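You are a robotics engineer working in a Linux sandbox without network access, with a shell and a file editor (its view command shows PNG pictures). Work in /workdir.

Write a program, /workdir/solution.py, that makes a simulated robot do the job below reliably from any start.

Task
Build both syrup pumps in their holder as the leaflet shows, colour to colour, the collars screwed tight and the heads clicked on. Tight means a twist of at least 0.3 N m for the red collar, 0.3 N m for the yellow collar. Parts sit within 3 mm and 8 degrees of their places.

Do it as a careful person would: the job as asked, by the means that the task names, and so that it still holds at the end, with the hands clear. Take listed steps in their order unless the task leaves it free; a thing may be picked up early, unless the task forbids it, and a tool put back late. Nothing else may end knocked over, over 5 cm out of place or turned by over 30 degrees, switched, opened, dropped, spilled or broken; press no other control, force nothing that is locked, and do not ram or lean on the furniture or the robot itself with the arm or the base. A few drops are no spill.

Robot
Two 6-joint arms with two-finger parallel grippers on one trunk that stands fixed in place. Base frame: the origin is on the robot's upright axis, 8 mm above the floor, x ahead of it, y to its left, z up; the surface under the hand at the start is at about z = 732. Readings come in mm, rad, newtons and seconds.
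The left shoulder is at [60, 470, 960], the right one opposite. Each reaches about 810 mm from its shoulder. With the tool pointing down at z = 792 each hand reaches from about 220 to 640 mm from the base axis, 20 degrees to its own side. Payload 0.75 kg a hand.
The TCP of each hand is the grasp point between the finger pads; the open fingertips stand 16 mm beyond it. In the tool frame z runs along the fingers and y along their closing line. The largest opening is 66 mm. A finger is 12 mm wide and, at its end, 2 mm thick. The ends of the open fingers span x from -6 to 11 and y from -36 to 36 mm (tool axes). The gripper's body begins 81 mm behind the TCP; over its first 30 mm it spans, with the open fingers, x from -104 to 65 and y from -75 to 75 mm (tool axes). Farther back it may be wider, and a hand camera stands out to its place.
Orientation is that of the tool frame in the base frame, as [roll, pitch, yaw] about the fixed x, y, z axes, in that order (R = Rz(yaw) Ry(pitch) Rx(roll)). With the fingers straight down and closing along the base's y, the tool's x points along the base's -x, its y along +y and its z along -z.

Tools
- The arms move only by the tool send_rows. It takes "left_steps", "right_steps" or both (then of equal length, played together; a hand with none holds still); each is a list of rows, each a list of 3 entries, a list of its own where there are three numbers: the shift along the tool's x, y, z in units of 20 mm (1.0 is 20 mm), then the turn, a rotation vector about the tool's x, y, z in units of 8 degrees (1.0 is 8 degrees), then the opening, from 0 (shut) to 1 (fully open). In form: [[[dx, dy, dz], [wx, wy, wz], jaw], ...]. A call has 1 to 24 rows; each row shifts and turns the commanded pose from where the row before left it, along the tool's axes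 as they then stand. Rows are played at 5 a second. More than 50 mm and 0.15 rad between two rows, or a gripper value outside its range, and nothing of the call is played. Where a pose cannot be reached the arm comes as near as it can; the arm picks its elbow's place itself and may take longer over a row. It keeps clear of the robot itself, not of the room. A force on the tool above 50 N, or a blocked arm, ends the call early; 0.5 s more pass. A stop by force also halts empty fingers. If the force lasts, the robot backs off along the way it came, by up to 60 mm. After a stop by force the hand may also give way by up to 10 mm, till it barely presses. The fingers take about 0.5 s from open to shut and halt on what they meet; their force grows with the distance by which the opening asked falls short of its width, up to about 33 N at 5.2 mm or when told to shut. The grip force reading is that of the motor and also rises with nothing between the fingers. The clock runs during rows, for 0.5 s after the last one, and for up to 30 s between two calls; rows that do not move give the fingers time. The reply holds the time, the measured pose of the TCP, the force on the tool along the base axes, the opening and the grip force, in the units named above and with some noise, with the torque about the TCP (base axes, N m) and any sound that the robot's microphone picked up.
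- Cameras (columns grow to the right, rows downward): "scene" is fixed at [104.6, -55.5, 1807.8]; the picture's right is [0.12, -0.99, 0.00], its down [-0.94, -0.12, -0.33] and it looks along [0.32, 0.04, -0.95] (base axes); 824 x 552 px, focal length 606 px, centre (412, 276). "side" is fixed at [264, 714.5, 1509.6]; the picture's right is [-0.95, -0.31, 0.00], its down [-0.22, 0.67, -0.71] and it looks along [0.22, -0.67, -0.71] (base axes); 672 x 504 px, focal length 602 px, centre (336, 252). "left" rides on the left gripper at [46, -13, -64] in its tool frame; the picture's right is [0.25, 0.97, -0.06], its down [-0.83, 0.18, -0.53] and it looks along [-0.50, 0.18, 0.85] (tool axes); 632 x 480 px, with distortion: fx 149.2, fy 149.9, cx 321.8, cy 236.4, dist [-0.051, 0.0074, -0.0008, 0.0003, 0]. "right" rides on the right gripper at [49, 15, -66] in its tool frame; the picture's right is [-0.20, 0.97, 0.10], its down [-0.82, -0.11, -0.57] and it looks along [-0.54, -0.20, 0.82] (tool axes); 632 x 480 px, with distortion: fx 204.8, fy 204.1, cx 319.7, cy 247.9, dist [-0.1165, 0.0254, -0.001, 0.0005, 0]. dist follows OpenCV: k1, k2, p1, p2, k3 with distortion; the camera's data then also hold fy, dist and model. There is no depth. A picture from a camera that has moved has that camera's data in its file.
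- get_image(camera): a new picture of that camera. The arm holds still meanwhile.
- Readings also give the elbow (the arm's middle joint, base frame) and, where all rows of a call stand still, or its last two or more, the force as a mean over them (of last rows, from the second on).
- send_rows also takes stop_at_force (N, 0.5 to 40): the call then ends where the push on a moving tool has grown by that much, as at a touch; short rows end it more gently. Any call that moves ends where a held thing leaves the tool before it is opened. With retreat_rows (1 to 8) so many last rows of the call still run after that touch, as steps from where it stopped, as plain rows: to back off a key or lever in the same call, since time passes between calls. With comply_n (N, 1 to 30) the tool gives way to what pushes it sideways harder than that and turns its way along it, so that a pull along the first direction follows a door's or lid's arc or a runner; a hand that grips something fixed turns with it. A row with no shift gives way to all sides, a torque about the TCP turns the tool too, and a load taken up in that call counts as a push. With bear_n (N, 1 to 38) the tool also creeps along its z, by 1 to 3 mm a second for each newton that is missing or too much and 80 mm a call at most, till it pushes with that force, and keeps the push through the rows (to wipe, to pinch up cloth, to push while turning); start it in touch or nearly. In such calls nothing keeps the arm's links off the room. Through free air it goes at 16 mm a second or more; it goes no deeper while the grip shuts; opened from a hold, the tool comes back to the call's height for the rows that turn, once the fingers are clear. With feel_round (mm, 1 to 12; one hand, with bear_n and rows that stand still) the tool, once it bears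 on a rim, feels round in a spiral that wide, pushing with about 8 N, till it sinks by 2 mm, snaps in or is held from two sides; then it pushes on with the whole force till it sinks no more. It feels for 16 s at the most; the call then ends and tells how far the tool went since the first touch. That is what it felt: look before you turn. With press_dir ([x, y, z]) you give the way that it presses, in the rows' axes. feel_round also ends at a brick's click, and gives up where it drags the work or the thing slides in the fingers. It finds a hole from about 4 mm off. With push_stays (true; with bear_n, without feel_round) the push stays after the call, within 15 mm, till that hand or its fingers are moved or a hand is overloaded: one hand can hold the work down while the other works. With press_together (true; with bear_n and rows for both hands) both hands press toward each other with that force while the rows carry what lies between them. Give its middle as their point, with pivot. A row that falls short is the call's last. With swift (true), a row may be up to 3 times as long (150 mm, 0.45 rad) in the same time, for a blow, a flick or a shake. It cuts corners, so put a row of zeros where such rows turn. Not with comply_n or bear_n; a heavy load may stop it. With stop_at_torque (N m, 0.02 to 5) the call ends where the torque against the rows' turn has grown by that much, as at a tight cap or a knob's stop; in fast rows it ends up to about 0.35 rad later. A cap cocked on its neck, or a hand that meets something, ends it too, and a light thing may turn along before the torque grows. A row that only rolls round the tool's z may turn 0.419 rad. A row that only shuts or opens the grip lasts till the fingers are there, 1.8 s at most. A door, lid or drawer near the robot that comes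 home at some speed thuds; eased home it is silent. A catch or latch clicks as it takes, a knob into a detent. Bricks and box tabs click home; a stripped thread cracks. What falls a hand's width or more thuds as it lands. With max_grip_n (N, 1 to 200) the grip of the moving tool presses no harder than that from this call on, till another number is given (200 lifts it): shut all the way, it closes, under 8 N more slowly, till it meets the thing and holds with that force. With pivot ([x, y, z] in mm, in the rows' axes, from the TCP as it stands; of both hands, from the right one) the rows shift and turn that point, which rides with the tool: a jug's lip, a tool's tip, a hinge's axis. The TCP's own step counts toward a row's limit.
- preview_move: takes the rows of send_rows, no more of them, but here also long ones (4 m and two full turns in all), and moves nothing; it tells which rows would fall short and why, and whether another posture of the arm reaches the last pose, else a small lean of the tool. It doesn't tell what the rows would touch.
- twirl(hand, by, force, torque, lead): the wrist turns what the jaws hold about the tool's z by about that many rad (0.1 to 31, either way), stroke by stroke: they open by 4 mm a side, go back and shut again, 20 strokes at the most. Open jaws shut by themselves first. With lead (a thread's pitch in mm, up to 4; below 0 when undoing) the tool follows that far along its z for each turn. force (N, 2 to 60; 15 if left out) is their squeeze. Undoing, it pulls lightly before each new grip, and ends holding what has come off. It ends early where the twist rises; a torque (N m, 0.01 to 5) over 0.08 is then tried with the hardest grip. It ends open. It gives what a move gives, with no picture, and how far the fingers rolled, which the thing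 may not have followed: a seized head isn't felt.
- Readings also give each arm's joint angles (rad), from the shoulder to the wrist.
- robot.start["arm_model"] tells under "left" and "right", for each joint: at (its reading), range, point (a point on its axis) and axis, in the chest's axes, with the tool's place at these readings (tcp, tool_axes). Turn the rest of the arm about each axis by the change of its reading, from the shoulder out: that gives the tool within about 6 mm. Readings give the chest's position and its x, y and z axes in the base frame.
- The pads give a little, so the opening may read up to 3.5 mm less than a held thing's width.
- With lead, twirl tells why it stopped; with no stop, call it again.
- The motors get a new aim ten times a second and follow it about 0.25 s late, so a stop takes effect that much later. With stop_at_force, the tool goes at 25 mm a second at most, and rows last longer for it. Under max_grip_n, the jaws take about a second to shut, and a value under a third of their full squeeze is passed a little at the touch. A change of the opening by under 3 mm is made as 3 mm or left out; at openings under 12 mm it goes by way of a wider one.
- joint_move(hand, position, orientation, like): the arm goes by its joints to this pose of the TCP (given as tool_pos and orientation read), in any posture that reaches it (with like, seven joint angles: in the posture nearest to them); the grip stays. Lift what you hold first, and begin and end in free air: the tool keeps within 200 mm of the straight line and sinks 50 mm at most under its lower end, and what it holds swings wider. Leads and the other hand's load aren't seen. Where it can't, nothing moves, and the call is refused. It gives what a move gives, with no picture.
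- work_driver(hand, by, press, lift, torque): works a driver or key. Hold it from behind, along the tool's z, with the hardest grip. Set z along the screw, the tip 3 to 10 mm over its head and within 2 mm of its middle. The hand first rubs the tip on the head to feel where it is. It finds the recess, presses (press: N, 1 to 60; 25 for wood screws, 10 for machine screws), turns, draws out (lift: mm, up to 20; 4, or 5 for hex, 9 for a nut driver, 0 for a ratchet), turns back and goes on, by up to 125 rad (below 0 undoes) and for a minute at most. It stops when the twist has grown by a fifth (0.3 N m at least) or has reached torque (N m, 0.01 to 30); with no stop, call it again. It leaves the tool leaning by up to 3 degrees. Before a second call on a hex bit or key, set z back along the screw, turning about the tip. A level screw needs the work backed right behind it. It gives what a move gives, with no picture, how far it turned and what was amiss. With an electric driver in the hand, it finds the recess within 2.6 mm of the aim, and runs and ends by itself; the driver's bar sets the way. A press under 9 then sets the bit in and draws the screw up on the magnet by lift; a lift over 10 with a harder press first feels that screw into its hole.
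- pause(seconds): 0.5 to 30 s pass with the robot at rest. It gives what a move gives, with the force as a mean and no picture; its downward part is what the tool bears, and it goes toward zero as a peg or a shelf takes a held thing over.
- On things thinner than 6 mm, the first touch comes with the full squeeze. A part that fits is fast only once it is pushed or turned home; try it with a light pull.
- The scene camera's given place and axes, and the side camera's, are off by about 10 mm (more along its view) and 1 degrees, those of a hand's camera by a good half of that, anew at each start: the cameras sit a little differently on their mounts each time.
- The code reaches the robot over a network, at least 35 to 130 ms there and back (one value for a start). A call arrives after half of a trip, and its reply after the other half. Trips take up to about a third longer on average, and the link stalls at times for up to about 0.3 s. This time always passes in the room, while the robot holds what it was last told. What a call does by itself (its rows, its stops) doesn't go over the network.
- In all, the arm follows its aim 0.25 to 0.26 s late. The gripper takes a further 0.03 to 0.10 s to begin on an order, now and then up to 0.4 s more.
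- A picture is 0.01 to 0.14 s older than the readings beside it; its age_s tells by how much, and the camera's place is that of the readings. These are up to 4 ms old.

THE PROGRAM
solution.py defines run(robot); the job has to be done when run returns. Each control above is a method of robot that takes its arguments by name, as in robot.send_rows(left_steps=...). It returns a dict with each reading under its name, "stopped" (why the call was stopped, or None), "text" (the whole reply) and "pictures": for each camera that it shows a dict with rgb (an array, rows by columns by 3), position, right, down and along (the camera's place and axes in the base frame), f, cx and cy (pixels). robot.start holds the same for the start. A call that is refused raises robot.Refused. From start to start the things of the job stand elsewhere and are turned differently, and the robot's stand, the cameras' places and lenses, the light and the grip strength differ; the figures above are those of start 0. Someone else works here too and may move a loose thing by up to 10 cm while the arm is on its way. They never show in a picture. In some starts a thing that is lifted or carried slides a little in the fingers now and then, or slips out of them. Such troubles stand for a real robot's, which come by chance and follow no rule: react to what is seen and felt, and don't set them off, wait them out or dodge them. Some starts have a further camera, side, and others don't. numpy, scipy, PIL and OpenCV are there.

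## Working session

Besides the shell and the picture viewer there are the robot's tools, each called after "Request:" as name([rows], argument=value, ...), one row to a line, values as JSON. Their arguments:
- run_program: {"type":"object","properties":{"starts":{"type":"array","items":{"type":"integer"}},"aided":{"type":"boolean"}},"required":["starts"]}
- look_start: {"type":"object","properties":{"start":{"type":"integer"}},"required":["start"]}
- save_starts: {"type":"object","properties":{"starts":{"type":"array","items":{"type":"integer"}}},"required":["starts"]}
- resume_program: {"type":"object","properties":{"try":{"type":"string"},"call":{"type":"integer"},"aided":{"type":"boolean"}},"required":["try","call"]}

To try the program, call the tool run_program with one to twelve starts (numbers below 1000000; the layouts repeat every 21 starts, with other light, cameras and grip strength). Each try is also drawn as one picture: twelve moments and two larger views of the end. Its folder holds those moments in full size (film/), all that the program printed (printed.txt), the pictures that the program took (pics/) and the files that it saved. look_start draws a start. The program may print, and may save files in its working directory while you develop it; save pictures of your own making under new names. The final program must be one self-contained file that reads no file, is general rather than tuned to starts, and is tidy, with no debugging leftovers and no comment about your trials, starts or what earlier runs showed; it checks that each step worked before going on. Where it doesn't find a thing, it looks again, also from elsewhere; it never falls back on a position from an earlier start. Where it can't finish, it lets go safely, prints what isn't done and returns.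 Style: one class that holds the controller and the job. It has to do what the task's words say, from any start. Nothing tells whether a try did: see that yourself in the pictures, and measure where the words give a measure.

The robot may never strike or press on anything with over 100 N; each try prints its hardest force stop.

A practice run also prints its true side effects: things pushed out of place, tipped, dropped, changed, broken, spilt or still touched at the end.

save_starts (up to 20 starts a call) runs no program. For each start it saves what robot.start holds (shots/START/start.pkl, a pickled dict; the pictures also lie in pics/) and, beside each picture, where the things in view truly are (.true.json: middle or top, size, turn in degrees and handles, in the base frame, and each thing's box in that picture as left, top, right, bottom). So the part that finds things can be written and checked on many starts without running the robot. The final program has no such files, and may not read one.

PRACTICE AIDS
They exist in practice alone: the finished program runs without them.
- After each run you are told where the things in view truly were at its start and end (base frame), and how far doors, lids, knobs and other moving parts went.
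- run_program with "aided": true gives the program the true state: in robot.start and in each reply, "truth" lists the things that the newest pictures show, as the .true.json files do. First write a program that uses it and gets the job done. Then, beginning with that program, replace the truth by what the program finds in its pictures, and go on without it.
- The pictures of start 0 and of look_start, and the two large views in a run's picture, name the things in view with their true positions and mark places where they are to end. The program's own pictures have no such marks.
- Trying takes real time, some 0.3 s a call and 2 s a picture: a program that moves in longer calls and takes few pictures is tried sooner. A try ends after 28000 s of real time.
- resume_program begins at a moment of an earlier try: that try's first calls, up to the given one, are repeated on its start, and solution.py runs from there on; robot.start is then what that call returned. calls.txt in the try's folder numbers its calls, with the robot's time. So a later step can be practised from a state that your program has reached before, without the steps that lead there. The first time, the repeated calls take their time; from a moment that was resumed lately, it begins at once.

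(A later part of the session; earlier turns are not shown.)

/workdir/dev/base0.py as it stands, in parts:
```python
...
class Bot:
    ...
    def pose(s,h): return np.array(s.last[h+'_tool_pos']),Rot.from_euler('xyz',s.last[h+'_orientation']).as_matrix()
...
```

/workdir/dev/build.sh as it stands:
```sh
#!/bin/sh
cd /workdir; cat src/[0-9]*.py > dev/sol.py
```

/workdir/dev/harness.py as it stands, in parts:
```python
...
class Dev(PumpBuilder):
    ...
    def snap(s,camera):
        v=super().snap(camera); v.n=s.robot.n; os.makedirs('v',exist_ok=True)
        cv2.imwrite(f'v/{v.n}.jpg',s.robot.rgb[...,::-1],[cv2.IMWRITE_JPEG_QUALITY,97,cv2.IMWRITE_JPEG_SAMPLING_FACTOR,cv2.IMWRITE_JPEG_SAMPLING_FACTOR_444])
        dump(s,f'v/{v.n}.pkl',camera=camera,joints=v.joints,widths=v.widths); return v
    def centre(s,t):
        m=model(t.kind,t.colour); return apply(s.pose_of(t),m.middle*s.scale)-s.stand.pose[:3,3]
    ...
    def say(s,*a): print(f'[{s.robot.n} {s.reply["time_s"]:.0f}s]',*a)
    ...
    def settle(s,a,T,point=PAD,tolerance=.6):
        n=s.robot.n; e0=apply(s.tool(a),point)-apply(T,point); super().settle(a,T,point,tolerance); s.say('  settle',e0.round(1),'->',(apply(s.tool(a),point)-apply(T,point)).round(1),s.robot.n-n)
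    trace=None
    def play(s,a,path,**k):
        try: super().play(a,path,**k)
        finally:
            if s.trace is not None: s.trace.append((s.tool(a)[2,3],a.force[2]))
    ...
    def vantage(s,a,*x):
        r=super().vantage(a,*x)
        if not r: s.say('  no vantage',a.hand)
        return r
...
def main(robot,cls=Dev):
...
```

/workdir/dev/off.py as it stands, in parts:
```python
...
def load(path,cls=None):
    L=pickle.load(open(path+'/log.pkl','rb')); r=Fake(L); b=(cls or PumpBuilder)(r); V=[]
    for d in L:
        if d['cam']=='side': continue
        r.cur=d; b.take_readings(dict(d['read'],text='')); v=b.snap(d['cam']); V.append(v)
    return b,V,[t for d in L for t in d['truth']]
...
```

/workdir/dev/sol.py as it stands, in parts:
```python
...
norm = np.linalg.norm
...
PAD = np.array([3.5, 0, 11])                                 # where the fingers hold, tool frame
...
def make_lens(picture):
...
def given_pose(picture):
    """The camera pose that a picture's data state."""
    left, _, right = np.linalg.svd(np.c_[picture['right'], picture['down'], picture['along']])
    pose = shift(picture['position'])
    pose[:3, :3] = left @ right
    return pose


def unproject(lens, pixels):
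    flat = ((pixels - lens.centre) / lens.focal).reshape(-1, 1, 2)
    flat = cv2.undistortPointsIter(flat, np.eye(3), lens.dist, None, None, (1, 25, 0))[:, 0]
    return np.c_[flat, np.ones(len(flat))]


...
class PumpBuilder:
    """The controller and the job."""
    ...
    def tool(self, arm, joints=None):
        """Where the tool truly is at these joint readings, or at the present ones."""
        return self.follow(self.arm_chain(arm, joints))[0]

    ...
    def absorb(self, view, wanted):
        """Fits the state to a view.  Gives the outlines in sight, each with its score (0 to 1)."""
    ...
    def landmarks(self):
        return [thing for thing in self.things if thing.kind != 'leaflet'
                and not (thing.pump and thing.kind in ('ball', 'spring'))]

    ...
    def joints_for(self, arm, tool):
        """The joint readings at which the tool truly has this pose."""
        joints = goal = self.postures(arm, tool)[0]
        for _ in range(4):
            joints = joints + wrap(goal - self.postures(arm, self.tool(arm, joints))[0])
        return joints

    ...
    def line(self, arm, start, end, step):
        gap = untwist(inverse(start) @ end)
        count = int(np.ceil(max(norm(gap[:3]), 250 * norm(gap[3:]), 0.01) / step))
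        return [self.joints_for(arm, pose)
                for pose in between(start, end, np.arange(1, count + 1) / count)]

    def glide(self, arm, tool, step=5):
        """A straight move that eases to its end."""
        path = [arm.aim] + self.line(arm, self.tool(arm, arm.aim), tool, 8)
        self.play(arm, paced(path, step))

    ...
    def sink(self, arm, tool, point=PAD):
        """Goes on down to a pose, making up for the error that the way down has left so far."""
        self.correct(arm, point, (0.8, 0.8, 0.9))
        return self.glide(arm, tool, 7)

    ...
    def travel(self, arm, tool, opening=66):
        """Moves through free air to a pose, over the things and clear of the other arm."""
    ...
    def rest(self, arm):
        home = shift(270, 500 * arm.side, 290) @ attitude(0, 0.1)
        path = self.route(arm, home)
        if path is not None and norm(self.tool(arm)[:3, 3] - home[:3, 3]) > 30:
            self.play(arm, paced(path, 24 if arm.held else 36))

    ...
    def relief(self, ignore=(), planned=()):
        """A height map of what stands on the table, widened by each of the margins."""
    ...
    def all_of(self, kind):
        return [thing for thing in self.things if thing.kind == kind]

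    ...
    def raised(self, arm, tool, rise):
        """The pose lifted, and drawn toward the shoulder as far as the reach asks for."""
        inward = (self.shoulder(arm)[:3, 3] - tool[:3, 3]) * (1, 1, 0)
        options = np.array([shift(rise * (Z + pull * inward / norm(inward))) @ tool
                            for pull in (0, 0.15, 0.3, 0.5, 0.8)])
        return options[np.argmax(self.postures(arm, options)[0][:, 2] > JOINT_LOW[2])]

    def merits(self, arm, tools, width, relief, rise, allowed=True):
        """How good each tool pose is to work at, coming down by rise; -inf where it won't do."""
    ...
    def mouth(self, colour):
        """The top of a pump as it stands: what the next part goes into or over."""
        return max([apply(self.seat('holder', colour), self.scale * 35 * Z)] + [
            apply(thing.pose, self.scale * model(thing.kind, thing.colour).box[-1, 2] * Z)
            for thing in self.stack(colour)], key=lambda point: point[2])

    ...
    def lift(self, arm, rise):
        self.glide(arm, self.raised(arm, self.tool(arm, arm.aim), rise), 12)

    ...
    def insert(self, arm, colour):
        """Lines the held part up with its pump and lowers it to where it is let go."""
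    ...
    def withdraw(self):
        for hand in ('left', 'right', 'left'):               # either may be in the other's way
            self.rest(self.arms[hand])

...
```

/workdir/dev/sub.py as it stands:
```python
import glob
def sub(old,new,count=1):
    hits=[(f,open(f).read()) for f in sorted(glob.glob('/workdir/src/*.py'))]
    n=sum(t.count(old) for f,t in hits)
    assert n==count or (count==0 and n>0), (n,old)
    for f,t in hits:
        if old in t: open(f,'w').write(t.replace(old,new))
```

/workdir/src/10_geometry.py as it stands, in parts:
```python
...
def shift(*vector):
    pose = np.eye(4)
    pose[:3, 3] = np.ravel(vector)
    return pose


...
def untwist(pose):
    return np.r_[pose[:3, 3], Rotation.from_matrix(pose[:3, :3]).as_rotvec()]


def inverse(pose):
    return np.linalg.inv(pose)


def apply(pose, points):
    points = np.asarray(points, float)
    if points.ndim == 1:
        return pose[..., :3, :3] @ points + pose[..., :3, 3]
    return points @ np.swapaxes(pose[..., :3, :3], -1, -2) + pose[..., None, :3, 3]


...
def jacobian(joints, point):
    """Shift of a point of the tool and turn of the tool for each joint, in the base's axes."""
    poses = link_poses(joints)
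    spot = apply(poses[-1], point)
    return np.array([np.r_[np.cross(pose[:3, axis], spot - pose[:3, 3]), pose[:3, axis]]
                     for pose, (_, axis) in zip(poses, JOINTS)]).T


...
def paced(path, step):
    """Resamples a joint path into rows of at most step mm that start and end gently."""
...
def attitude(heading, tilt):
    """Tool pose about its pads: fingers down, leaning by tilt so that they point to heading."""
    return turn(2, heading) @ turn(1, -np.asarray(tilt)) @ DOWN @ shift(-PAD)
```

View /workdir/tmp/a.png

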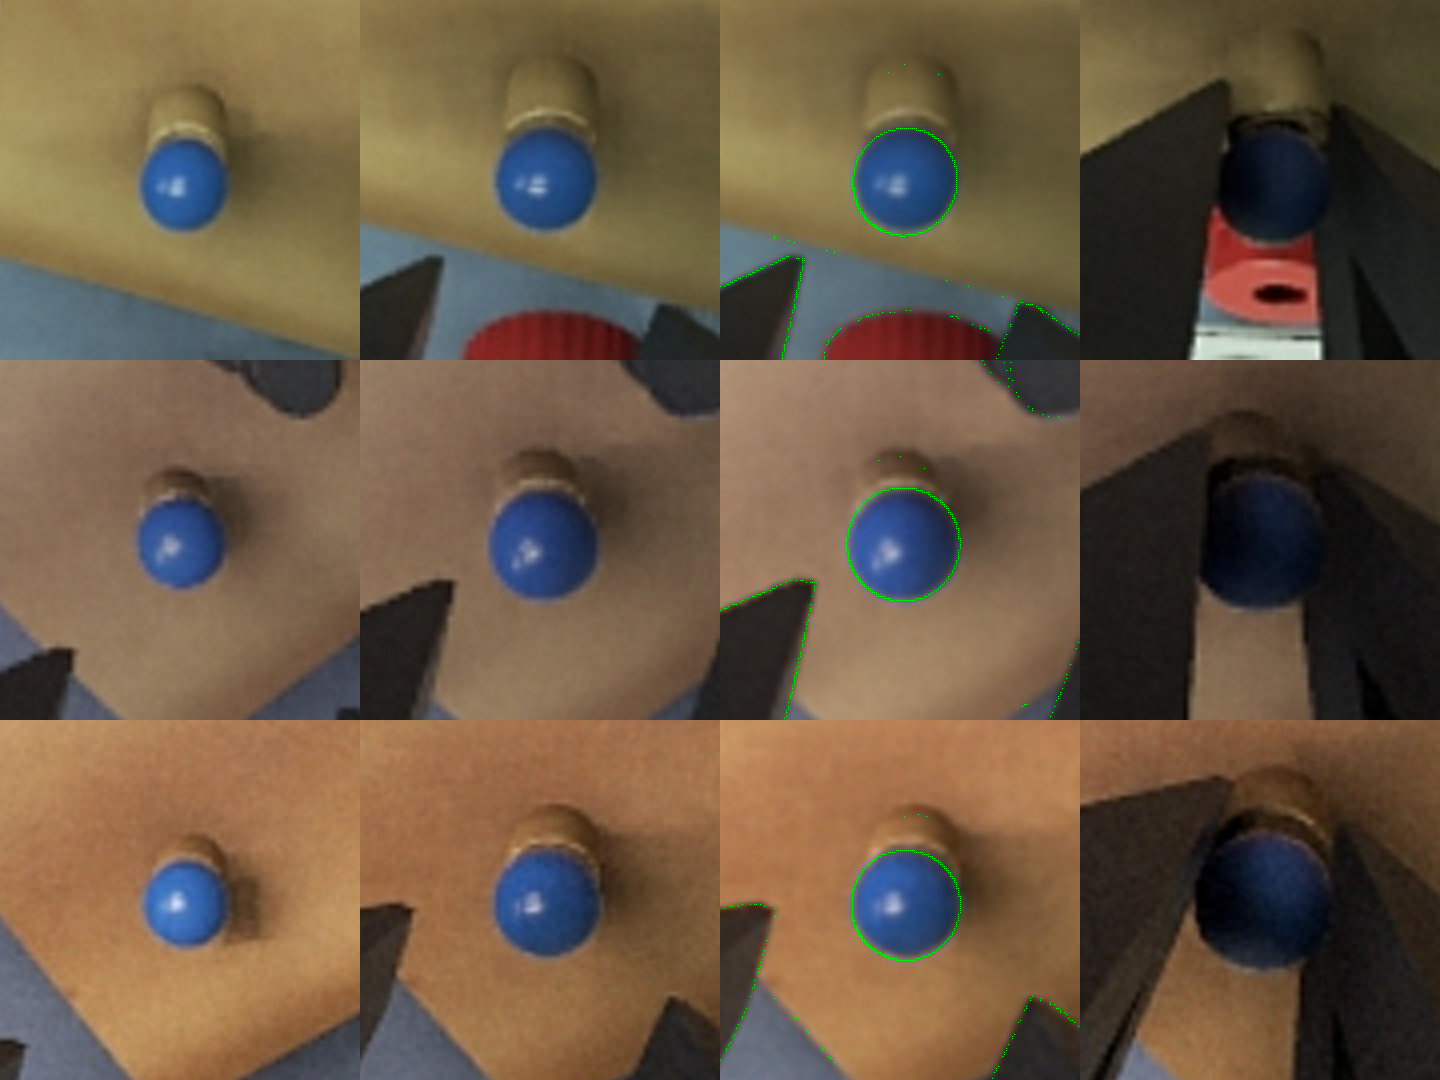

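```bash
cd /workdir && export OPENBLAS_NUM_THREADS=1 && git status >/dev/null 2>&1 || (git init -q . 2>/dev/null && printf 'runs\nshots\npics\ntmp\nstart0\n__pycache__\n' > .gitignore && git add -A && git -c user.name=a -c user.email=a@b commit -qm base; echo git $?)
cp -r src tmp/src_018
cat > tmp/e1.py <<'E'
import sys; sys.path.insert(0,'/workdir/dev')
from sub import sub
sub('''    def play(self, arm, path, **options):
        """Sends the arm through joint readings, one row each, making up for its lag."""
        for start in range(0, len(path), 24):
            rows = []
            for joints in path[start:start + 24]:
                change = joints - arm.aim
                arm.aim, arm.way = joints, np.where(abs(change) > 2e-4, np.sign(change), arm.way)
''','''    def play(self, arm, path, trim=0, **options):
        """Sends the arm through joint readings, one row each, making up for its lag.

        trim is added to the commands from now on; it is blended in along the way.
        """
        shares = norm(np.diff([arm.aim, *path], axis=0), axis=1) + 1e-9
        for start in range(0, len(path), 24):
            rows = []
            for joints, share in zip(path[start:start + 24], shares[start:] / shares.sum()):
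                change, arm.trim = joints - arm.aim + share * trim, arm.trim + share * trim
                arm.aim, arm.way = joints, np.where(abs(change) > 2e-4, np.sign(change), arm.way)
''')
sub('''    def glide(self, arm, tool, step=5):
        """A straight move that eases to its end."""
        path = [arm.aim] + self.line(arm, self.tool(arm, arm.aim), tool, 8)
        self.play(arm, paced(path, step))
''','''    def glide(self, arm, tool, step=5, trim=0):
        """A straight move that eases to its end."""
        path = [arm.aim] + self.line(arm, self.tool(arm, arm.aim), tool, 8)
        self.play(arm, paced(path, step), trim)

    def steer(self, arm, tool, point=PAD, touching=False):
        """A short move that also makes up for how far the joints are off their aim.

        In touch, the height is left to the contact.  Shoulder and elbow stick when they turn
        back by a little, so the other joints stand in for them then.
        """
        aimed, goal = self.tool(arm, arm.aim), self.joints_for(arm, tool)
        held_up = touching * (apply(self.tool(arm), point) - apply(aimed, point)) * Z
        error = self.joints_for(arm, shift(held_up) @ aimed) - arm.joints
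        step = goal - arm.aim + np.clip(error, -0.03, 0.03) * (0.5 if touching else 1)
        rates = jacobian(goal, point) * np.repeat((1, 30), 3)[:, None]
        stuck = np.zeros(6, bool)
        for _ in range(2):
            stuck |= (step * arm.way < 0) & (abs(step) < (0, 0.006, 0.012, 0, 0, 0))
            step[~stuck] += np.linalg.pinv(rates[:, ~stuck]) @ rates[:, stuck] @ step[stuck]
            step[stuck] = 0
        self.glide(arm, tool, 7, step - goal + arm.aim)
''')
sub('''        arm.trim = arm.trim * 0.3
        self.play(arm, paced(path, 24 if arm.held else 36))''','''        self.play(arm, paced(path, 24 if arm.held else 36), -0.7 * arm.trim)''')
E
python tmp/e1.py && sh dev/build.sh
cat > dev/exp8.py <<'E'
from harness import *
class E(Dev):
    def build(s):
        L=s.arms['left']; R=s.arms['right']
        ball=min(s.all_of('ball'),key=lambda t:-t.pose[1,3])
        for slope,d in ((62,95),(50,100)):
            s.vantage(L,ball.pose[:3,3],[(d,slope,slope+12),(d+20,slope,slope+12),(d+40,slope,slope+12)],0); v=s.snap('left'); s.absorb(v,s.landmarks()); s.say('view',v.n)
        for tilt in (0,-12,12):
            s.vantage(L,s.mouth('red'),[(130,0,tilt)],0); v=s.snap('left'); s.absorb(v,s.landmarks()); s.say('bore',v.n)
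        s.withdraw()
        rng=np.random.default_rng(1); rel=s.relief()
        for arm in (L,R):
            k=0
            while k<10:
                T=shift(rng.uniform(280,700),arm.side*rng.uniform(-100,500),rng.uniform(20,110))@attitude(rng.uniform(0,6.3),rng.uniform(-.3,1.1))
                if s.merits(arm,shift(-12*Z)@T[None],40,rel,55)[0]<-5: continue
                k+=1
                e=lambda h:(apply(s.tool(arm),PAD)-apply(T,PAD)-h*Z).round(1)
                s.travel(arm,shift(55*Z)@T,30); out=[e(55)]
                for h in (24,8,0): s.sink(arm,shift(h*Z)@T); out.append(e(h))
                PumpBuilder.settle(s,arm,T); out.append(e(0))
                print('OLD',arm.hand,T[:3,3].round(),f'tilt {np.degrees(np.arccos(-T[2,2])):.0f}',*out)
                s.glide(arm,s.raised(arm,T,90),20,-.7*arm.trim); s.glide(arm,shift(55*Z)@T,20); out=[e(55)]
                for h in (24,8,2,0,0):
                    j0=arm.joints; c0=arm.aim+arm.trim
                    s.steer(arm,shift(h*Z)@T); out.append(e(h))
                    print('     ',h,'asked',(1e3*(arm.aim+arm.trim-c0)).round(1),'got',(1e3*(arm.joints-j0)).round(1),arm.way)
                print('NEW',' '*30,*out,np.degrees(norm(untwist(inverse(T)@s.tool(arm))[3:])).round(1))
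                s.lift(arm,50)
            s.rest(arm)
def run(robot): main(robot,E)
E
cat > solution.py <<'E'
import sys
sys.path.insert(0,'/workdir/dev')
from exp8 import run
E
echo '{"1":"/workdir/runs/018_start1/ck_175.pkl","4":"/workdir/runs/018_start4/ck_183.pkl","7":"/workdir/runs/018_start7/ck_216.pkl","0":"/workdir/runs/018_start0/ck_505.pkl"}' > dev/resume.json
```

```text
git 127
```

Request:
resume_program(try="018_start1", call=175, aided=true)

```text
start 1: the program ran to its end; ended at 293 s after 0 calls; force stops 0; side effects: none; picture: runs/019_start1/film.png
truly, at the start (base frame, mm): strawberry bottle middle [451.0, 210.0, 795.0], turned 5.0 degrees; pump barrel middle [500.0, 324.0, 797.0], turned 1.0 degrees; valve ball middle [570.0, 154.0, 772.0], turned -116.0 degrees; pump spring middle [533.0, 413.0, 761.0], turned -178.0 degrees; pump plunger middle [415.0, 128.0, 773.0], turned 13.0 degrees; mango bottle middle [377.0, -530.0, 795.0], turned 2.0 degrees; pump barrel middle [612.0, -251.0, 797.0], turned -127.0 degrees; valve ball middle [490.0, -215.0, 772.0], turned -90.0 degrees; pump spring middle [632.0, 40.0, 761.0], turned 122.0 degrees; pump plunger middle [348.0, -346.0, 773.0], turned 149.0 degrees; red collar middle [658.0, 145.0, 760.0], turned 152.0 degrees; red pump head middle [315.0, -102.0, 757.0], turned 60.0 degrees; yellow collar middle [735.0, -407.0, 760.0], turned -1.0 degrees; yellow pump head middle [405.0, -69.0, 757.0], turned -154.0 degrees; drying rack middle [490.0, -306.0, 763.0], turned -90.0 degrees; drying rack middle [611.0, 235.0, 763.0], turned -116.0 degrees
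truly, at the end (base frame, mm): strawberry bottle middle [521.0, 20.0, 800.0], turned -6.0 degrees; pump barrel middle [521.0, 20.0, 810.0], turned -67.0 degrees; valve ball middle [570.0, 154.0, 772.0], turned -116.0 degrees; pump spring middle [533.0, 413.0, 761.0], turned -178.0 degrees; pump plunger middle [415.0, 128.0, 773.0], turned 13.0 degrees; mango bottle middle [510.0, -86.0, 800.0], turned 83.0 degrees; pump barrel middle [511.0, -86.0, 810.0], turned -103.0 degrees; valve ball middle [490.0, -215.0, 772.0], turned -90.0 degrees; pump spring middle [632.0, 40.0, 761.0], turned 122.0 degrees; pump plunger middle [348.0, -346.0, 773.0], turned 149.0 degrees; red collar middle [658.0, 145.0, 760.0], turned 152.0 degrees; red pump head middle [315.0, -102.0, 757.0], turned 60.0 degrees; yellow collar middle [735.0, -407.0, 760.0], turned -1.0 degrees; yellow pump head middle [405.0, -69.0, 757.0], turned -154.0 degrees; drying rack middle [490.0, -306.0, 763.0], turned -90.0 degrees; leaflet middle [842.0, -25.0, 873.0], turned -91.0 degrees
```

```bash
cd /workdir && d=$(ls -d runs/* | tail -1); echo $d; grep -v asked $d/log.txt
```

```text
runs/019_start1
Traceback (most recent call last):
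  File "/workdir/dev/harness.py", line 90, in main
    b.build()
    ~~~~~~~^^
  File "/workdir/dev/exp8.py", line 7, in build
    s.vantage(L,ball.pose[:3,3],[(d,slope,slope+12),(d+20,slope,slope+12),(d+40,slope,slope+12)],0); v=s.snap('left'); s.absorb(v,s.landmarks()); s.say('view',v.n)
    ~~~~~~~~~^^^^^^^^^^^^^^^^^^^^^^^^^^^^^^^^^^^^^^^^^^^^^^^^^^^^^^^^^^^^^^^^^^^^^^^^^^^^^^^^^^^^^^
  File "/workdir/dev/harness.py", line 74, in vantage
    r=super().vantage(a,*x)
  File "/workdir/dev/sol.py", line 1410, in vantage
    self.travel(arm, tool)
    ~~~~~~~~~~~^^^^^^^^^^^
  File "/workdir/dev/sol.py", line 1255, in travel
    self.play(arm, paced(path, 24 if arm.held else 36), -0.7 * arm.trim)
    ~~~~~~~~~^^^^^^^^^^^^^^^^^^^^^^^^^^^^^^^^^^^^^^^^^^^^^^^^^^^^^^^^^^^
TypeError: Dev.play() takes 3 positional arguments but 4 were given
END cpu 1 MB 159
```

```bash
cd /workdir && sed -i 's/def play(s,a,path,\*\*k):/def play(s,a,path,*x,**k):/; s/try: super().play(a,path,\*\*k)/try: super().play(a,path,*x,**k)/' dev/harness.py
```

```text
(no output)
```

Request:
resume_program(try="018_start1", call=175, aided=true)

```text
start 1: the program ran to its end; ended at 791 s after 294 calls; force stops 0; side effects: none; picture: runs/020_start1/film.png
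truly, at the start (base frame, mm): strawberry bottle middle [451.0, 210.0, 795.0], turned 5.0 degrees; pump barrel middle [500.0, 324.0, 797.0], turned 1.0 degrees; valve ball middle [570.0, 154.0, 772.0], turned -116.0 degrees; pump spring middle [533.0, 413.0, 761.0], turned -178.0 degrees; pump plunger middle [415.0, 128.0, 773.0], turned 13.0 degrees; mango bottle middle [377.0, -530.0, 795.0], turned 2.0 degrees; pump barrel middle [612.0, -251.0, 797.0], turned -127.0 degrees; valve ball middle [490.0, -215.0, 772.0], turned -90.0 degrees; pump spring middle [632.0, 40.0, 761.0], turned 122.0 degrees; pump plunger middle [348.0, -346.0, 773.0], turned 149.0 degrees; red collar middle [658.0, 145.0, 760.0], turned 152.0 degrees; red pump head middle [315.0, -102.0, 757.0], turned 60.0 degrees; yellow collar middle [735.0, -407.0, 760.0], turned -1.0 degrees; yellow pump head middle [405.0, -69.0, 757.0], turned -154.0 degrees; drying rack middle [490.0, -306.0, 763.0], turned -90.0 degrees; drying rack middle [611.0, 235.0, 763.0], turned -116.0 degrees
truly, at the end (base frame, mm): strawberry bottle middle [521.0, 20.0, 800.0], turned -6.0 degrees; pump barrel middle [521.0, 20.0, 810.0], turned -67.0 degrees; valve ball middle [570.0, 154.0, 772.0], turned -116.0 degrees; pump spring middle [533.0, 413.0, 761.0], turned -178.0 degrees; pump plunger middle [415.0, 128.0, 773.0], turned 13.0 degrees; mango bottle middle [510.0, -86.0, 800.0], turned 83.0 degrees; pump barrel middle [511.0, -86.0, 810.0], turned -103.0 degrees; valve ball middle [490.0, -215.0, 772.0], turned -90.0 degrees; pump spring middle [632.0, 40.0, 761.0], turned 122.0 degrees; pump plunger middle [348.0, -346.0, 773.0], turned 149.0 degrees; red collar middle [658.0, 145.0, 760.0],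 turned 152.0 degrees; red pump head middle [315.0, -102.0, 757.0], turned 60.0 degrees; yellow collar middle [735.0, -407.0, 760.0], turned -1.0 degrees; yellow pump head middle [405.0, -69.0, 757.0], turned -154.0 degrees; drying rack middle [490.0, -306.0, 763.0], turned -90.0 degrees
```

```bash
cd /workdir && d=$(ls -d runs/* | tail -1); echo $d; grep -v asked $d/log.txt
```

```text
runs/020_start1
[177 297s] view 177
[179 299s] view 179
[179 299s]   no vantage left
[180 299s] bore 180
[184 315s] bore 184
[184 315s]   no vantage left
[185 315s] bore 185
OLD left [497. 470.  44.] tilt 8 [-0.6  2.8 -0.7] [-0.8  0.   0.3] [-0.4 -0.3 -0.7] [-0.1  0.   0.7] [-0.1  0.   0.7]
NEW                                [-0.5  1.  -1.1] [-0.2  1.   0.9] [ 0.5 -1.  -0. ] [ 0.1 -0.5  0.1] [-1.3  1.3 -1.4] [ 0.7 -1.5 -1.4] 0.6
OLD left [452. 395.  67.] tilt 15 [-1.   2.  -0.9] [ 0.9 -0.7 -0.6] [-0.3 -0.2 -0.7] [ 0.1  0.1 -0.6] [ 0.1  0.1 -0.6]
NEW                                [-0.3  2.8  0.1] [ 0.3 -0.8 -1.6] [-0.2 -0.7 -0.3] [ 0.1 -0.7  0.4] [-0.1  1.  -0.3] [-0.8 -0.1 -1. ] 0.7
OLD left [597. 221.  61.] tilt 7 [-0.1  2.8  0.4] [-1.4 -1.5 -2.9] [ 0.7 -1.1  1.4] [-0.1 -0.5 -0.1] [-0.1 -0.5 -0.1]
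NEW                                [-0.2  1.8  0.1] [ 0.5 -0.7 -0.8] [0.5 0.  1. ] [-1.5 -0.5 -0.8] [-0.4  0.7 -4. ] [ 0.2  1.  -4.7] 3.1
OLD left [550. 405.  83.] tilt 50 [-2.   3.  -2.1] [-0.9 -0.3 -1.9] [-0.5 -0.2  0.3] [ 0.  -0.2 -1.3] [ 0.  -0.2 -1.3]
NEW                                [-1.2  0.5 -0.7] [0.6 0.4 0.3] [ 2.1 -0.5  0.5] [-1.4  0.5 -1.4] [-0.9  0.8 -0.6] [ 1.4 -1.2  2.2] 0.3
OLD left [490. 202.  98.] tilt 49 [0.7 0.  1.2] [-0.4  0.1 -2.3] [-1.   0.4 -0.6] [-0.1  0.   0.5] [-0.1  0.   0.5]
NEW                                [ 0.5  0.6 -0.1] [-0.2  0.3  0.1] [ 0.3 -0.1  1. ] [-0.5  0.5 -0.4] [-1.   1.  -2.7] [-1.3  0.7 -0.4] 1.0
OLD left [568. 369.  48.] tilt 2 [ 1.1 -0.3  2.4] [-2.2  0.3 -1.3] [-2.5  0.5 -2.6] [-2.5  0.1 -2.1] [-1.2  0.8 -5.5]
NEW                                [0.1 0.9 1.4] [ 0.   0.4 -1.7] [-1.   0.3  1.5] [-0.4  0.7 -0.6] [ 0.6  0.3 -0.1] [-2.2 -0.1 -2.7] 0.6
OLD left [314. 414. 109.] tilt 21 [-0.5 -1.9 -1.3] [-0.   0.7  1.5] [ 0.3  0.2 -1. ] [-1.1  0.1 -0.5] [-1.6 -0.  -4. ]
NEW                                [ 0.  -1.6 -0.4] [-0.   1.6 -0.2] [0.3 0.9 0.3] [-0.5 -0.3  0.3] [ 0.8  0.9 -0.4] [-0.5 -0.3 -0.3] 0.3
OLD left [396. -90.  88.] tilt 50 [ 2.4  0.8 -0. ] [-0.3  0.8 -2.3] [-0.1  0.1 -0.1] [0.2 0.2 0.9] [0.2 0.2 0.9]
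NEW                                [ 0.2  0.1 -1.4] [-0.1  0.2  0.5] [ 0.1 -0.4 -0.3] [-0.5  1.4 -2. ] [ 0.8 -0.5  0.6] [-1.4  0.5 -1.4] 0.5
OLD left [396.  36.  86.] tilt 60 [ 0.8  0.1 -0.6] [-1.2  0.6 -0.3] [ 1.8 -1.7  1. ] [ 2.2 -2.1  3.7] [-2.6 -0.2 -0.6]
NEW                                [-0.1  1.7 -2.4] [-0.7 -1.   1.4] [ 0.  -0.3  0.6] [-0.8 -0.3 -1.5] [ 0.5  0.9 -0.6] [ 0.8  0.4 -0.1] 0.3
OLD left [305. 397.  46.] tilt 8 [-1.   1.  -0.8] [-0.5  0.9 -0.5] [ 1.2 -0.1  0.2] [-0.2 -0.2 -0.1] [-0.2 -0.2 -0.1]
NEW                                [-1.   0.4 -0.8] [ 0.1  0.5 -1.2] [ 0.4 -0.  -0.3] [-0.6 -0.9  0.7] [-1.   1.9 -0.4] [-0.3 -0.7 -1.1] 0.5
OLD right [ 427. -226.   49.] tilt 2 [ 0.5 -1.9 -0.8] [ 0.3 -0.3 -0.2] [-0.1 -0.4 -0.3] [-0.6  0.3  0.7] [-0.3 -0.5 -2.8]
NEW                                [ 1.  -0.5  0.7] [-1.1 -1.4 -0.8] [0.7 0.7 0.1] [ 0.4  1.2 -0.1] [-0.5 -1.2 -1. ] [-0.7 -0.9 -1.1] 0.3
OLD right [ 526. -404.   97.] tilt 19 [ 0.6 -0.8  0.6] [ 0.  -0.8 -0.7] [-0.   0.1 -0.1] [ 0.1 -0.1 -0.2] [ 0.1 -0.1 -0.2]
NEW                                [ 0.7 -1.9 -0.2] [-0.3  0.7  0.1] [-0.4 -0.4  0.1] [0.5 0.8 0.4] [-0.   0.7 -0.9] [-0.3 -1.3 -0.3] 0.9
OLD right [ 411. -241.  118.] tilt 46 [-0.4 -3.2 -0.6] [0.7 0.2 0.4] [-0.3  0.3 -0.2] [-0.4 -0.3 -0.2] [-0.4 -0.3 -0.2]
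NEW                                [ 0.9 -2.7  0.4] [-0.9  1.  -0.7] [-0.3  0.3 -0.4] [ 1.2 -0.1  0. ] [ 0.4 -0.4 -0.5] [-1.7 -0.1 -0.3] 0.2
OLD right [ 444. -483.   88.] tilt 25 [ 0.4 -1.1 -0.4] [-0.1 -0.4 -0.2] [ 0.4 -0.1  0.3] [-0.   0.4  0.2] [-0.   0.4  0.2]
NEW                                [ 0.  -1.2 -0.1] [-0.  0. -0.] [-0.1  0.2  0.7] [ 0.4 -0.4  0.6] [ 0.3  0.8 -1.2] [-2.  -0.3 -1.2] 0.9
OLD right [ 407. -145.  113.] tilt 62 [-1.5 -0.4 -2. ] [-0.6  0.2  0.6] [-0.1  0.2 -0.1] [0.8 0.  1.4] [0.  0.1 1.2]
NEW                                [-0.5 -0.8  0. ] [ 0.2 -1.2 -0. ] [-0.6 -0.1 -0.2] [0.8 0.6 1.5] [-0.6  0.8  0.6] [ 0.3 -0.1  0. ] 0.2
OLD right [ 406. -497.   55.] tilt 31 [ 0.5 -1.  -1.6] [ 0.8 -0.2  1.5] [-0.4 -0.1 -0.2] [-0.6  0.3 -0.2] [-0.3  1.1 -1.6]
NEW                                [ 0.4 -0.4 -1.1] [ 0.3  0.2 -0.4] [ 0.1 -0.5  1. ] [0.1 0.4 0.7] [-0.4  0.2 -1.3] [-0.7 -0.7 -0.7] 0.2
OLD right [ 619. -284.   62.] tilt 15 [ 0.2 -0.4  0. ] [-0.8  0.3 -0.3] [ 0.4 -0.5  1. ] [-0.1 -0.7 -1.3] [-0.5  0.8 -5. ]
NEW                                [ 1.5 -0.5  0.5] [ 0.2 -0.2  0.4] [-1.1 -0.9 -2.9] [0.8 0.8 2.2] [-1.6  0.3 -4.6] [-0.8 -0.  -0.7] 0.4
OLD right [ 470. -121.   74.] tilt 1 [ 1.7 -2.5  2.6] [ 0.1  0.6 -0.9] [-0.9  0.2  0.2] [-0.1  0.5 -0.9] [-0.1  0.5 -0.9]
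NEW                                [ 2.2 -2.1 -0.4] [-1.8  1.   0.1] [ 0.3  0.  -0.3] [-0.4  0.  -1.5] [-0.3 -0.7 -0.5] [-0.9 -0.1 -0.5] 0.1
OLD right [ 588. -264.   57.] tilt 3 [ 2.4 -0.8  0.5] [-1.5 -0.8 -0.5] [-0.6 -0.3 -2.2] [-0.1 -0.3  1.1] [-0.1 -0.3  1.1]
NEW                                [ 1.6 -0.4  1.2] [-0.  -0.4  0.8] [-0.8  0.5 -0.9] [0.6 0.8 0.6] [-2.1 -2.1 -3. ] [-0.5 -0.  -3.9] 1.2
OLD right [ 311. -476.   80.] tilt 25 [ 2.3 -1.9 -1.4] [-0.3  0.3  0.1] [ 0.4 -0.1 -0.6] [ 0.6 -0.3  1. ] [0.  0.4 0.9]
NEW                                [ 0.5 -1.7  0. ] [ 0.4  0.9 -0.4] [0.4 0.6 0.4] [-0.9 -0.3 -0.2] [-2.4 -0.7 -0.9] [ 1.   0.2 -0.3] 0.8
END cpu 5 MB 216
```

```bash
cd /workdir && export OPENBLAS_NUM_THREADS=1 && grep -v OLD runs/020_start1/log.txt | sed -n '8,50p' | tr -s ' '; python dev/show.py 40 020_1:ball:177r,177,179r,179; cp tmp/a.png tmp/b.png; python dev/show.py 0 020_1:ball:184r
```

```text
 24 asked [ -2.4 59.7 19.5 -3.6 -79.3 4.3] got [ -0.6 57. 20.8 -2.4 -78.8 -1.3] [-1. 1. 1. -1. -1. 1.]
 8 asked [ -1.8 36.4 6.5 -4. -41.8 9.4] got [ -4. 37.5 4.7 -4.2 -41.6 11.7] [-1. 1. 1. -1. -1. 1.]
 2 asked [ 2.2 12. 3.9 -1. -15.4 -0.9] got [ 2.6 12.3 3.2 -5.4 -14.5 -0.4] [ 1. 1. 1. -1. -1. -1.]
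 0 asked [-0.4 4.1 1.4 4. -5.9 0. ] got [-0.1 5.5 4.7 12.2 -7.8 -0.7] [-1. 1. 1. 1. -1. -1.]
 0 asked [ 4.2 0. -0. -23.6 -5.8 17.1] got [ 0.1 0.6 -0. -21.4 -9.4 12. ] [ 1. 1. 1. -1. -1. 1.]
NEW [-0.5 1. -1.1] [-0.2 1. 0.9] [ 0.5 -1. -0. ] [ 0.1 -0.5 0.1] [-1.3 1.3 -1.4] [ 0.7 -1.5 -1.4] 0.6
 24 asked [ -4.2 68.4 25.3 20.5 -91. -27.7] got [ -4.9 72.5 25.9 19.8 -97.2 -26.2] [-1. 1. 1. 1. -1. -1.]
 8 asked [ 0.8 33. 10.4 17.9 -40.4 -22.4] got [ 0.1 33. 11.4 15.1 -42.6 -14.6] [ 1. 1. 1. 1. -1. -1.]
 2 asked [ 0.8 14.4 2.4 9.9 -15. -16.3] got [ 1.1 13.4 2. 3. -15.5 -10.3] [ 1. 1. 1. 1. -1. -1.]
 0 asked [-0.3 5.8 1.4 9.4 -5.2 -8.9] got [ -1.6 8.1 -1. 20. 0.8 -28.1] [-1. 1. 1. 1. -1. -1.]
 0 asked [-3.4 0. 0. 4.8 -0.8 1.5] got [-4.9 -0.2 4.7 9.9 -5.6 1.7] [-1. 1. 1. 1. -1. 1.]
NEW [-0.3 2.8 0.1] [ 0.3 -0.8 -1.6] [-0.2 -0.7 -0.3] [ 0.1 -0.7 0.4] [-0.1 1. -0.3] [-0.8 -0.1 -1. ] 0.7
 24 asked [ -1.2 21.3 62.4 -4.9 -84. 8.7] got [ -0.8 21.4 65.1 -8. -90.7 3.1] [-1. 1. 1. -1. -1. 1.]
 8 asked [ -0.3 14.4 22.4 2.3 -32.7 9.7] got [ -1.7 15.4 16.7 7.4 -29.1 8.3] [-1. 1. 1. 1. -1. 1.]
 2 asked [ 1.4 5.4 13.1 -5.4 -17.4 2.8] got [ 0.4 11.6 3.3 -7.3 -4.8 1.5] [ 1. 1. 1. -1. -1. 1.]
 0 asked [ 1. 0. 4.2 1.9 -10.5 1.4] got [ 2.8 2. 13.8 -1.1 -20.5 6. ] [ 1. 1. 1. 1. -1. 1.]
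 0 asked [ 18.3 0. -0. -56.7 -1.6 30.2] got [ 19.4 -0.4 7.7 -55.2 -7.7 29.8] [ 1. 1. 1. -1. -1. 1.]
NEW [-0.2 1.8 0.1] [ 0.5 -0.7 -0.8] [0.5 0. 1. ] [-1.5 -0.5 -0.8] [-0.4 0.7 -4. ] [ 0.2 1. -4.7] 3.1
 24 asked [ -1.4 45.6 17.5 -1.1 -51.2 -46.4] got [ 0.1 42.1 21. -2.5 -57. -49.7] [-1. 1. 1. -1. -1. -1.]
 8 asked [ -1.4 30.5 -0. -0.4 -16.6 -17.7] got [ -0.6 37.7 -17. -0.5 -10.8 -11.6] [-1. 1. -1. -1. -1. -1.]
 2 asked [ -0.8 3.7 16.8 -0.5 -13.4 -13.5] got [ -1.4 1.2 28. 0.3 -18.2 -17.7] [-1. 1. 1. -1. -1. -1.]
 0 asked [-0.1 0. -0. 0.7 -7.5 -2.2] got [ 0.5 -0.1 3.8 1. -7. -0.1] [-1. 1. 1. 1. -1. -1.]
 0 asked [ 0.1 6.3 -15.1 -2. 9.3 1.8] got [ -2.1 6.6 -22.7 1.5 12.6 6.1] [-1. 1. -1. -1. 1. 1.]
NEW [-1.2 0.5 -0.7] [0.6 0.4 0.3] [ 2.1 -0.5 0.5] [-1.4 0.5 -1.4] [-0.9 0.8 -0.6] [ 1.4 -1.2 2.2] 0.3
 24 asked [ -1. 44. 26.8 5.8 -51.6 -50. ] got [ -0.6 42. 29.8 5.2 -53.3 -51.1] [-1. 1. 1. 1. -1. -1.]
 8 asked [ -0.3 29.1 3.5 4.6 -20.7 -24.2] got [ -0.4 27.1 3.9 6. -21. -25.8] [-1. 1. 1. 1. -1. -1.]
 2 asked [ 0.1 12.6 1.2 0.3 -7.8 -7.6] got [ 0.5 8.9 8.4 -0.6 -12.9 -7.3] [-1. 1. 1. 1. -1. -1.]
 0 asked [-0.6 3.7 -0. 3.7 -4. -6.4] got [-0. 8.9 -0.5 0.6 -1. 0.1] [-1. 1. 1. 1. -1. -1.]
 0 asked [ -4.9 0. -0. 17.3 3.4 -15.6] got [ -5.6 0.4 0.8 14.8 8.5 -12. ] [-1. 1. 1. 1. 1. -1.]
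NEW [ 0.5 0.6 -0.1] [-0.2 0.3 0.1] [ 0.3 -0.1 1. ] [-0.5 0.5 -0.4] [-1. 1. -2.7] [-1.3 0.7 -0.4] 1.0
 24 asked [ -0.4 44.2 31.1 -2.4 -75.1 1.5] got [ 0.2 46.2 33.4 -1.8 -79.8 1. ] [ 1. 1. 1. -1. -1. 1.]
 8 asked [ -0.5 22.5 8.2 -0.2 -30.3 -0.6] got [ -0.4 17. 13.4 -0.3 -29.3 0.5] [ 1. 1. 1. -1. -1. -1.]
 2 asked [ -0.2 14.1 0. 0.3 -16.2 -1.5] got [ 1. 15.1 0.1 0.1 -14.9 0.3] [ 1. 1. 1. 1. -1. -1.]
 0 asked [-1.2 2.6 -0. 0.2 -4.6 -2. ] got [-0.9 2.8 0.2 1.7 -7.4 -4.9] [-1. 1. 1. 1. -1. -1.]
 0 asked [-0.7 0. -0. -0.3 2.4 2. ] got [-1.7 5.1 -0.1 -0.5 8.2 -0.4] [-1. 1. 1. -1. 1. 1.]
NEW [0.1 0.9 1.4] [ 0. 0.4 -1.7] [-1. 0.3 1.5] [-0.4 0.7 -0.6] [ 0.6 0.3 -0.1] [-2.2 -0.1 -2.7] 0.6
 24 asked [ 6.2 79.4 57.5 -66.1 -129.7 88.5] got [ 9.2 76.4 61.4 -63. -135.4 87.1] [ 1. 1. 1. -1. -1. 1.]
 8 asked [ -2.9 53.5 20. -52.3 -61.6 59.9] got [ -4. 52.5 18.5 -40. -61.9 43.4] [-1. 1. 1. -1. -1. 1.]
 2 asked [ 1.1 21.3 9.5 -34.6 -24.9 42.3] got [ 7.3 21.3 9.3 -49.2 -17.3 60.9] [ 1. 1. 1. -1. -1. 1.]
 0 asked [ -6.2 6.9 2.8 6.6 -16. -9.4] got [ -4.1 9.3 2. 7.8 -19.4 -5.8] [-1. 1. 1. 1. -1. -1.]
 0 asked [ 4.5 0. 0. -16.6 7.9 16.3] got [-1. -0.6 -0.2 -3.8 7.5 -0.4] [ 1. 1. 1. -1. 1. 1.]
NEW [ 0. -1.6 -0.4] [-0. 1.6 -0.2] [0.3 0.9 0.3] [-0.5 -0.3 0.3] [ 0.8 0.9 -0.4] [-0.5 -0.3 -0.3] 0.3
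 24 asked [ -0.2 43.7 18.3 -41.6 -37.1 68. ] got [ -0.2 41. 22.4 -43.9 -39.5 66.4] [ 1. 1. 1. -1. -1. 1.]
177 left ball0.64/0.76/98
179 left ball0.79/0.73/107
```

View /workdir/tmp/b.png

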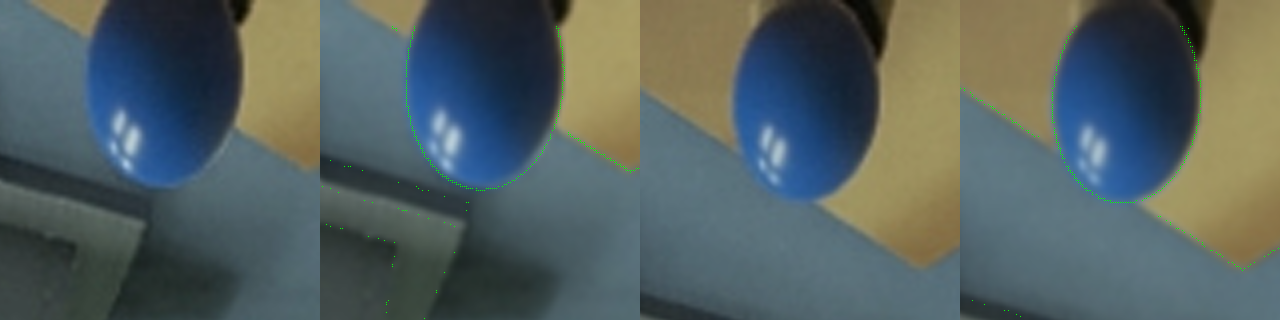

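View /workdir/tmp/a.png

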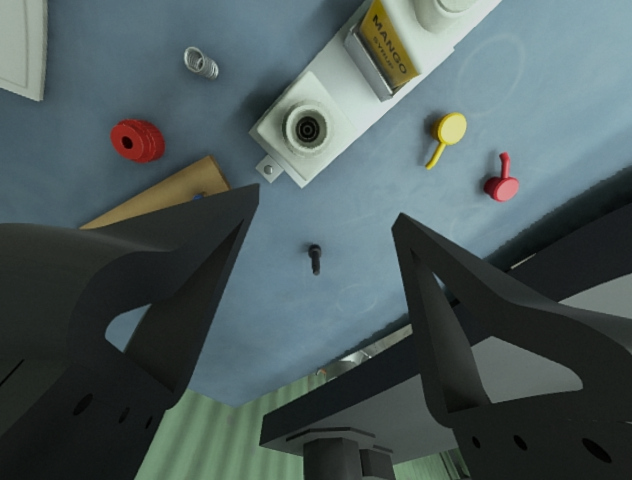

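```bash
cd /workdir && export OPENBLAS_NUM_THREADS=1 && cat > dev/exp8.py <<'E'
from harness import *
class E(Dev):
    def build(s):
        arm=s.arms['left']; s.withdraw()
        T=shift(560,370,90)@attitude(0,.2)
        s.travel(arm,shift(55*Z)@T,30)
        for j,d in ((1,1),(2,1),(2,-1),(0,1),(4,1),(3,1)):
            s.glide(arm,shift(30*Z)@T,10,-arm.trim); s.glide(arm,T,7); j0=arm.joints; out=[]; w=arm.way.copy(); r0=arm.read
            for k in range(22):
                arm.trim=arm.trim+np.eye(6)[j]*1e-3*d; s.play(arm,[arm.aim]); out.append(1e3*(arm.joints-j0))
            print('joint',j,d,'way',w)
            for i in range(6):
                if i==j or abs(np.array(out)[:,i]).max()>1: print('   ',i,' '.join(f'{x[i]:.1f}' for x in out))
def run(robot): main(robot,E)
E
python - <<'E'
import pickle,glob,sys
sys.path.insert(0,'/workdir/dev')
from sol import *
for f in sorted(glob.glob('/workdir/shots/*/start.pkl'),key=lambda f:int(f.split('/')[-2]))[:40]:
    d=pickle.load(open(f,'rb')); out=[]
    for h in ('left','right'):
        p=d['pictures'][h]; T=shift(d[h+'_tool_pos']); T[:3,:3]=Rotation.from_euler('xyz',d[h+'_orientation']).as_matrix()
        M=inverse(T)@given_pose(p); l=make_lens(p); top=M[:3,:3]@unproject(l,np.array([[l.centre[0],0.]]))[0]
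        out.append(f"{M[:3,3].round()} ax {np.degrees(np.arctan2(-M[0,2],M[2,2])):.0f} side {np.degrees(np.arcsin(M[1,2])):.0f} top {np.degrees(np.arctan2(top[0],top[2])):.0f} f{l.focal[0]:.0f}")
    print(f.split('/')[-2],*out)
E
```

```text
0 [ 47. -13. -64.] ax 31 side 10 top 27 f149 [ 50.  14. -66.] ax 33 side -11 top 20 f205
1 [ 49. -16. -66.] ax 40 side 6 top 12 f204 [ 49.  15. -65.] ax 31 side -11 top 14 f238
2 [ 53. -13. -68.] ax 39 side 12 top 16 f163 [ 47.  17. -64.] ax 40 side -9 top 6 f233
3 [ 54. -14. -67.] ax 38 side 11 top 9 f229 [ 51.  12. -62.] ax 40 side -5 top 11 f211
4 [ 52. -18. -63.] ax 32 side 12 top 10 f268 [ 52.  12. -64.] ax 39 side -7 top 13 f199
5 [ 49.  -5. -64.] ax 31 side 10 top 18 f190 [ 52.  12. -63.] ax 35 side -8 top 15 f214
6 [ 53.  -8. -66.] ax 35 side 8 top 12 f234 [ 47.  12. -64.] ax 38 side -12 top 9 f234
7 [ 48.  -6. -62.] ax 31 side 9 top 14 f234 [ 46.  17. -65.] ax 38 side -8 top 11 f220
8 [ 55. -11. -68.] ax 38 side 8 top 15 f189 [ 54.  17. -64.] ax 32 side -10 top 21 f180
9 [ 53. -13. -62.] ax 31 side 11 top 20 f212 [ 55.  10. -66.] ax 31 side -7 top 20 f208
10 [ 55. -17. -66.] ax 41 side 7 top 6 f231 [ 58.   7. -67.] ax 36 side -11 top 8 f263
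11 [ 52. -10. -63.] ax 40 side 8 top 14 f191 [ 55.  15. -65.] ax 32 side -5 top 15 f233
12 [ 46. -12. -60.] ax 31 side 9 top 23 f182 [ 50.  13. -65.] ax 32 side -10 top 19 f222
13 [ 51. -15. -65.] ax 32 side 10 top 21 f192 [ 53.  20. -66.] ax 40 side -8 top 8 f227
14 [ 48.  -6. -63.] ax 33 side 10 top 19 f206 [ 55.   8. -66.] ax 33 side -12 top 16 f203
15 [ 48. -18. -62.] ax 41 side 8 top 10 f209 [ 51.  19. -67.] ax 34 side -6 top 16 f204
16 [ 55. -15. -65.] ax 39 side 9 top 18 f197 [ 57.  15. -66.] ax 31 side -11 top 24 f175
17 [ 47. -13. -64.] ax 39 side 10 top 15 f178 [ 55.   8. -61.] ax 34 side -7 top 14 f217
18 [ 47. -16. -62.] ax 32 side 7 top 13 f245 [ 58.   7. -66.] ax 38 side -9 top 12 f211
19 [ 47. -12. -63.] ax 39 side 11 top 10 f207 [ 49.  19. -67.] ax 38 side -10 top 11 f218
20 [ 53. -18. -66.] ax 39 side 9 top 11 f217 [ 48.   6. -62.] ax 35 side -8 top 12 f232
21 [ 43. -17. -63.] ax 36 side 7 top 11 f230 [ 54.  15. -66.] ax 41 side -7 top 8 f223
22 [ 47. -10. -64.] ax 35 side 12 top 16 f217 [ 54.  13. -63.] ax 38 side -6 top 10 f221
23 [ 55. -13. -63.] ax 32 side 6 top 10 f271 [ 52.   7. -64.] ax 34 side -12 top 14 f218
24 [ 51.  -6. -64.] ax 34 side 11 top 19 f188 [ 45.  15. -62.] ax 38 side -10 top -1 f307
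25 [ 54.  -9. -65.] ax 30 side 10 top 19 f218 [ 48.   7. -64.] ax 40 side -7 top 14 f186
26 [ 49. -15. -65.] ax 33 side 11 top 14 f231 [ 48.  11. -64.] ax 38 side -6 top 12 f205
27 [ 54. -19. -64.] ax 39 side 6 top 7 f234 [ 48.  16. -66.] ax 32 side -10 top 19 f204
28 [ 52. -11. -62.] ax 35 side 7 top 20 f175 [ 46.  17. -67.] ax 41 side -9 top 10 f213
29 [ 48. -15. -64.] ax 40 side 8 top 8 f213 [ 55.  12. -66.] ax 34 side -6 top 19 f184
30 [ 48. -16. -68.] ax 34 side 12 top 17 f212 [ 54.  11. -65.] ax 32 side -4 top 21 f185
31 [ 51.  -7. -67.] ax 36 side 13 top 14 f212 [ 48.   9. -66.] ax 39 side -12 top 8 f221
32 [ 56.  -8. -65.] ax 39 side 10 top 13 f202 [ 50.  11. -65.] ax 40 side -7 top 10 f206
33 [ 49. -14. -64.] ax 39 side 10 top 13 f213 [ 55.   7. -67.] ax 37 side -11 top 19 f166
34 [ 49.  -5. -64.] ax 31 side 11 top 23 f192 [ 49.  14. -63.] ax 38 side -8 top 11 f203
35 [ 50. -14. -66.] ax 36 side 12 top 14 f216 [ 46.  16. -64.] ax 32 side -6 top 12 f237
36 [ 48. -13. -62.] ax 34 side 9 top 14 f214 [ 53.  11. -64.] ax 36 side -7 top 12 f221
37 [ 51. -14. -63.] ax 38 side 11 top 4 f251 [ 54.   7. -64.] ax 36 side -11 top 6 f288
38 [ 52.  -9. -65.] ax 34 side 5 top 18 f199 [ 53.  16. -62.] ax 33 side -9 top 24 f172
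39 [ 45. -18. -64.] ax 38 side 6 top 17 f177 [ 51.  10. -64.] ax 36 side -11 top 14 f190
```

Request:
resume_program(try="018_start1", call=175)

```text
start 1: the program ran to its end; ended at 429 s after 147 calls; force stops 0; side effects: none; picture: runs/021_start1/film.png
truly, at the start (base frame, mm): strawberry bottle middle [451.0, 210.0, 795.0], turned 5.0 degrees; pump barrel middle [500.0, 324.0, 797.0], turned 1.0 degrees; valve ball middle [570.0, 154.0, 772.0], turned -116.0 degrees; pump spring middle [533.0, 413.0, 761.0], turned -178.0 degrees; pump plunger middle [415.0, 128.0, 773.0], turned 13.0 degrees; mango bottle middle [377.0, -530.0, 795.0], turned 2.0 degrees; pump barrel middle [612.0, -251.0, 797.0], turned -127.0 degrees; valve ball middle [490.0, -215.0, 772.0], turned -90.0 degrees; pump spring middle [632.0, 40.0, 761.0], turned 122.0 degrees; pump plunger middle [348.0, -346.0, 773.0], turned 149.0 degrees; red collar middle [658.0, 145.0, 760.0], turned 152.0 degrees; red pump head middle [315.0, -102.0, 757.0], turned 60.0 degrees; yellow collar middle [735.0, -407.0, 760.0], turned -1.0 degrees; yellow pump head middle [405.0, -69.0, 757.0], turned -154.0 degrees; drying rack middle [490.0, -306.0, 763.0], turned -90.0 degrees; drying rack middle [611.0, 235.0, 763.0], turned -116.0 degrees
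truly, at the end (base frame, mm): strawberry bottle middle [521.0, 20.0, 800.0], turned -6.0 degrees; pump barrel middle [521.0, 20.0, 810.0], turned -67.0 degrees; valve ball middle [570.0, 154.0, 772.0], turned -116.0 degrees; pump spring middle [533.0, 413.0, 761.0], turned -178.0 degrees; pump plunger middle [415.0, 128.0, 773.0], turned 13.0 degrees; mango bottle middle [510.0, -86.0, 800.0], turned 83.0 degrees; pump barrel middle [511.0, -86.0, 810.0], turned -103.0 degrees; valve ball middle [490.0, -215.0, 772.0], turned -90.0 degrees; pump spring middle [632.0, 40.0, 761.0], turned 122.0 degrees; pump plunger middle [348.0, -346.0, 773.0], turned 149.0 degrees; red collar middle [658.0, 145.0, 760.0], turned 152.0 degrees; red pump head middle [315.0, -102.0, 757.0], turned 60.0 degrees; yellow collar middle [735.0, -407.0, 760.0], turned -1.0 degrees; yellow pump head middle [405.0, -69.0, 757.0], turned -154.0 degrees; drying rack middle [611.0, 235.0, 763.0], turned -116.0 degrees; drying rack middle [490.0, -306.0, 763.0], turned -90.0 degrees
```

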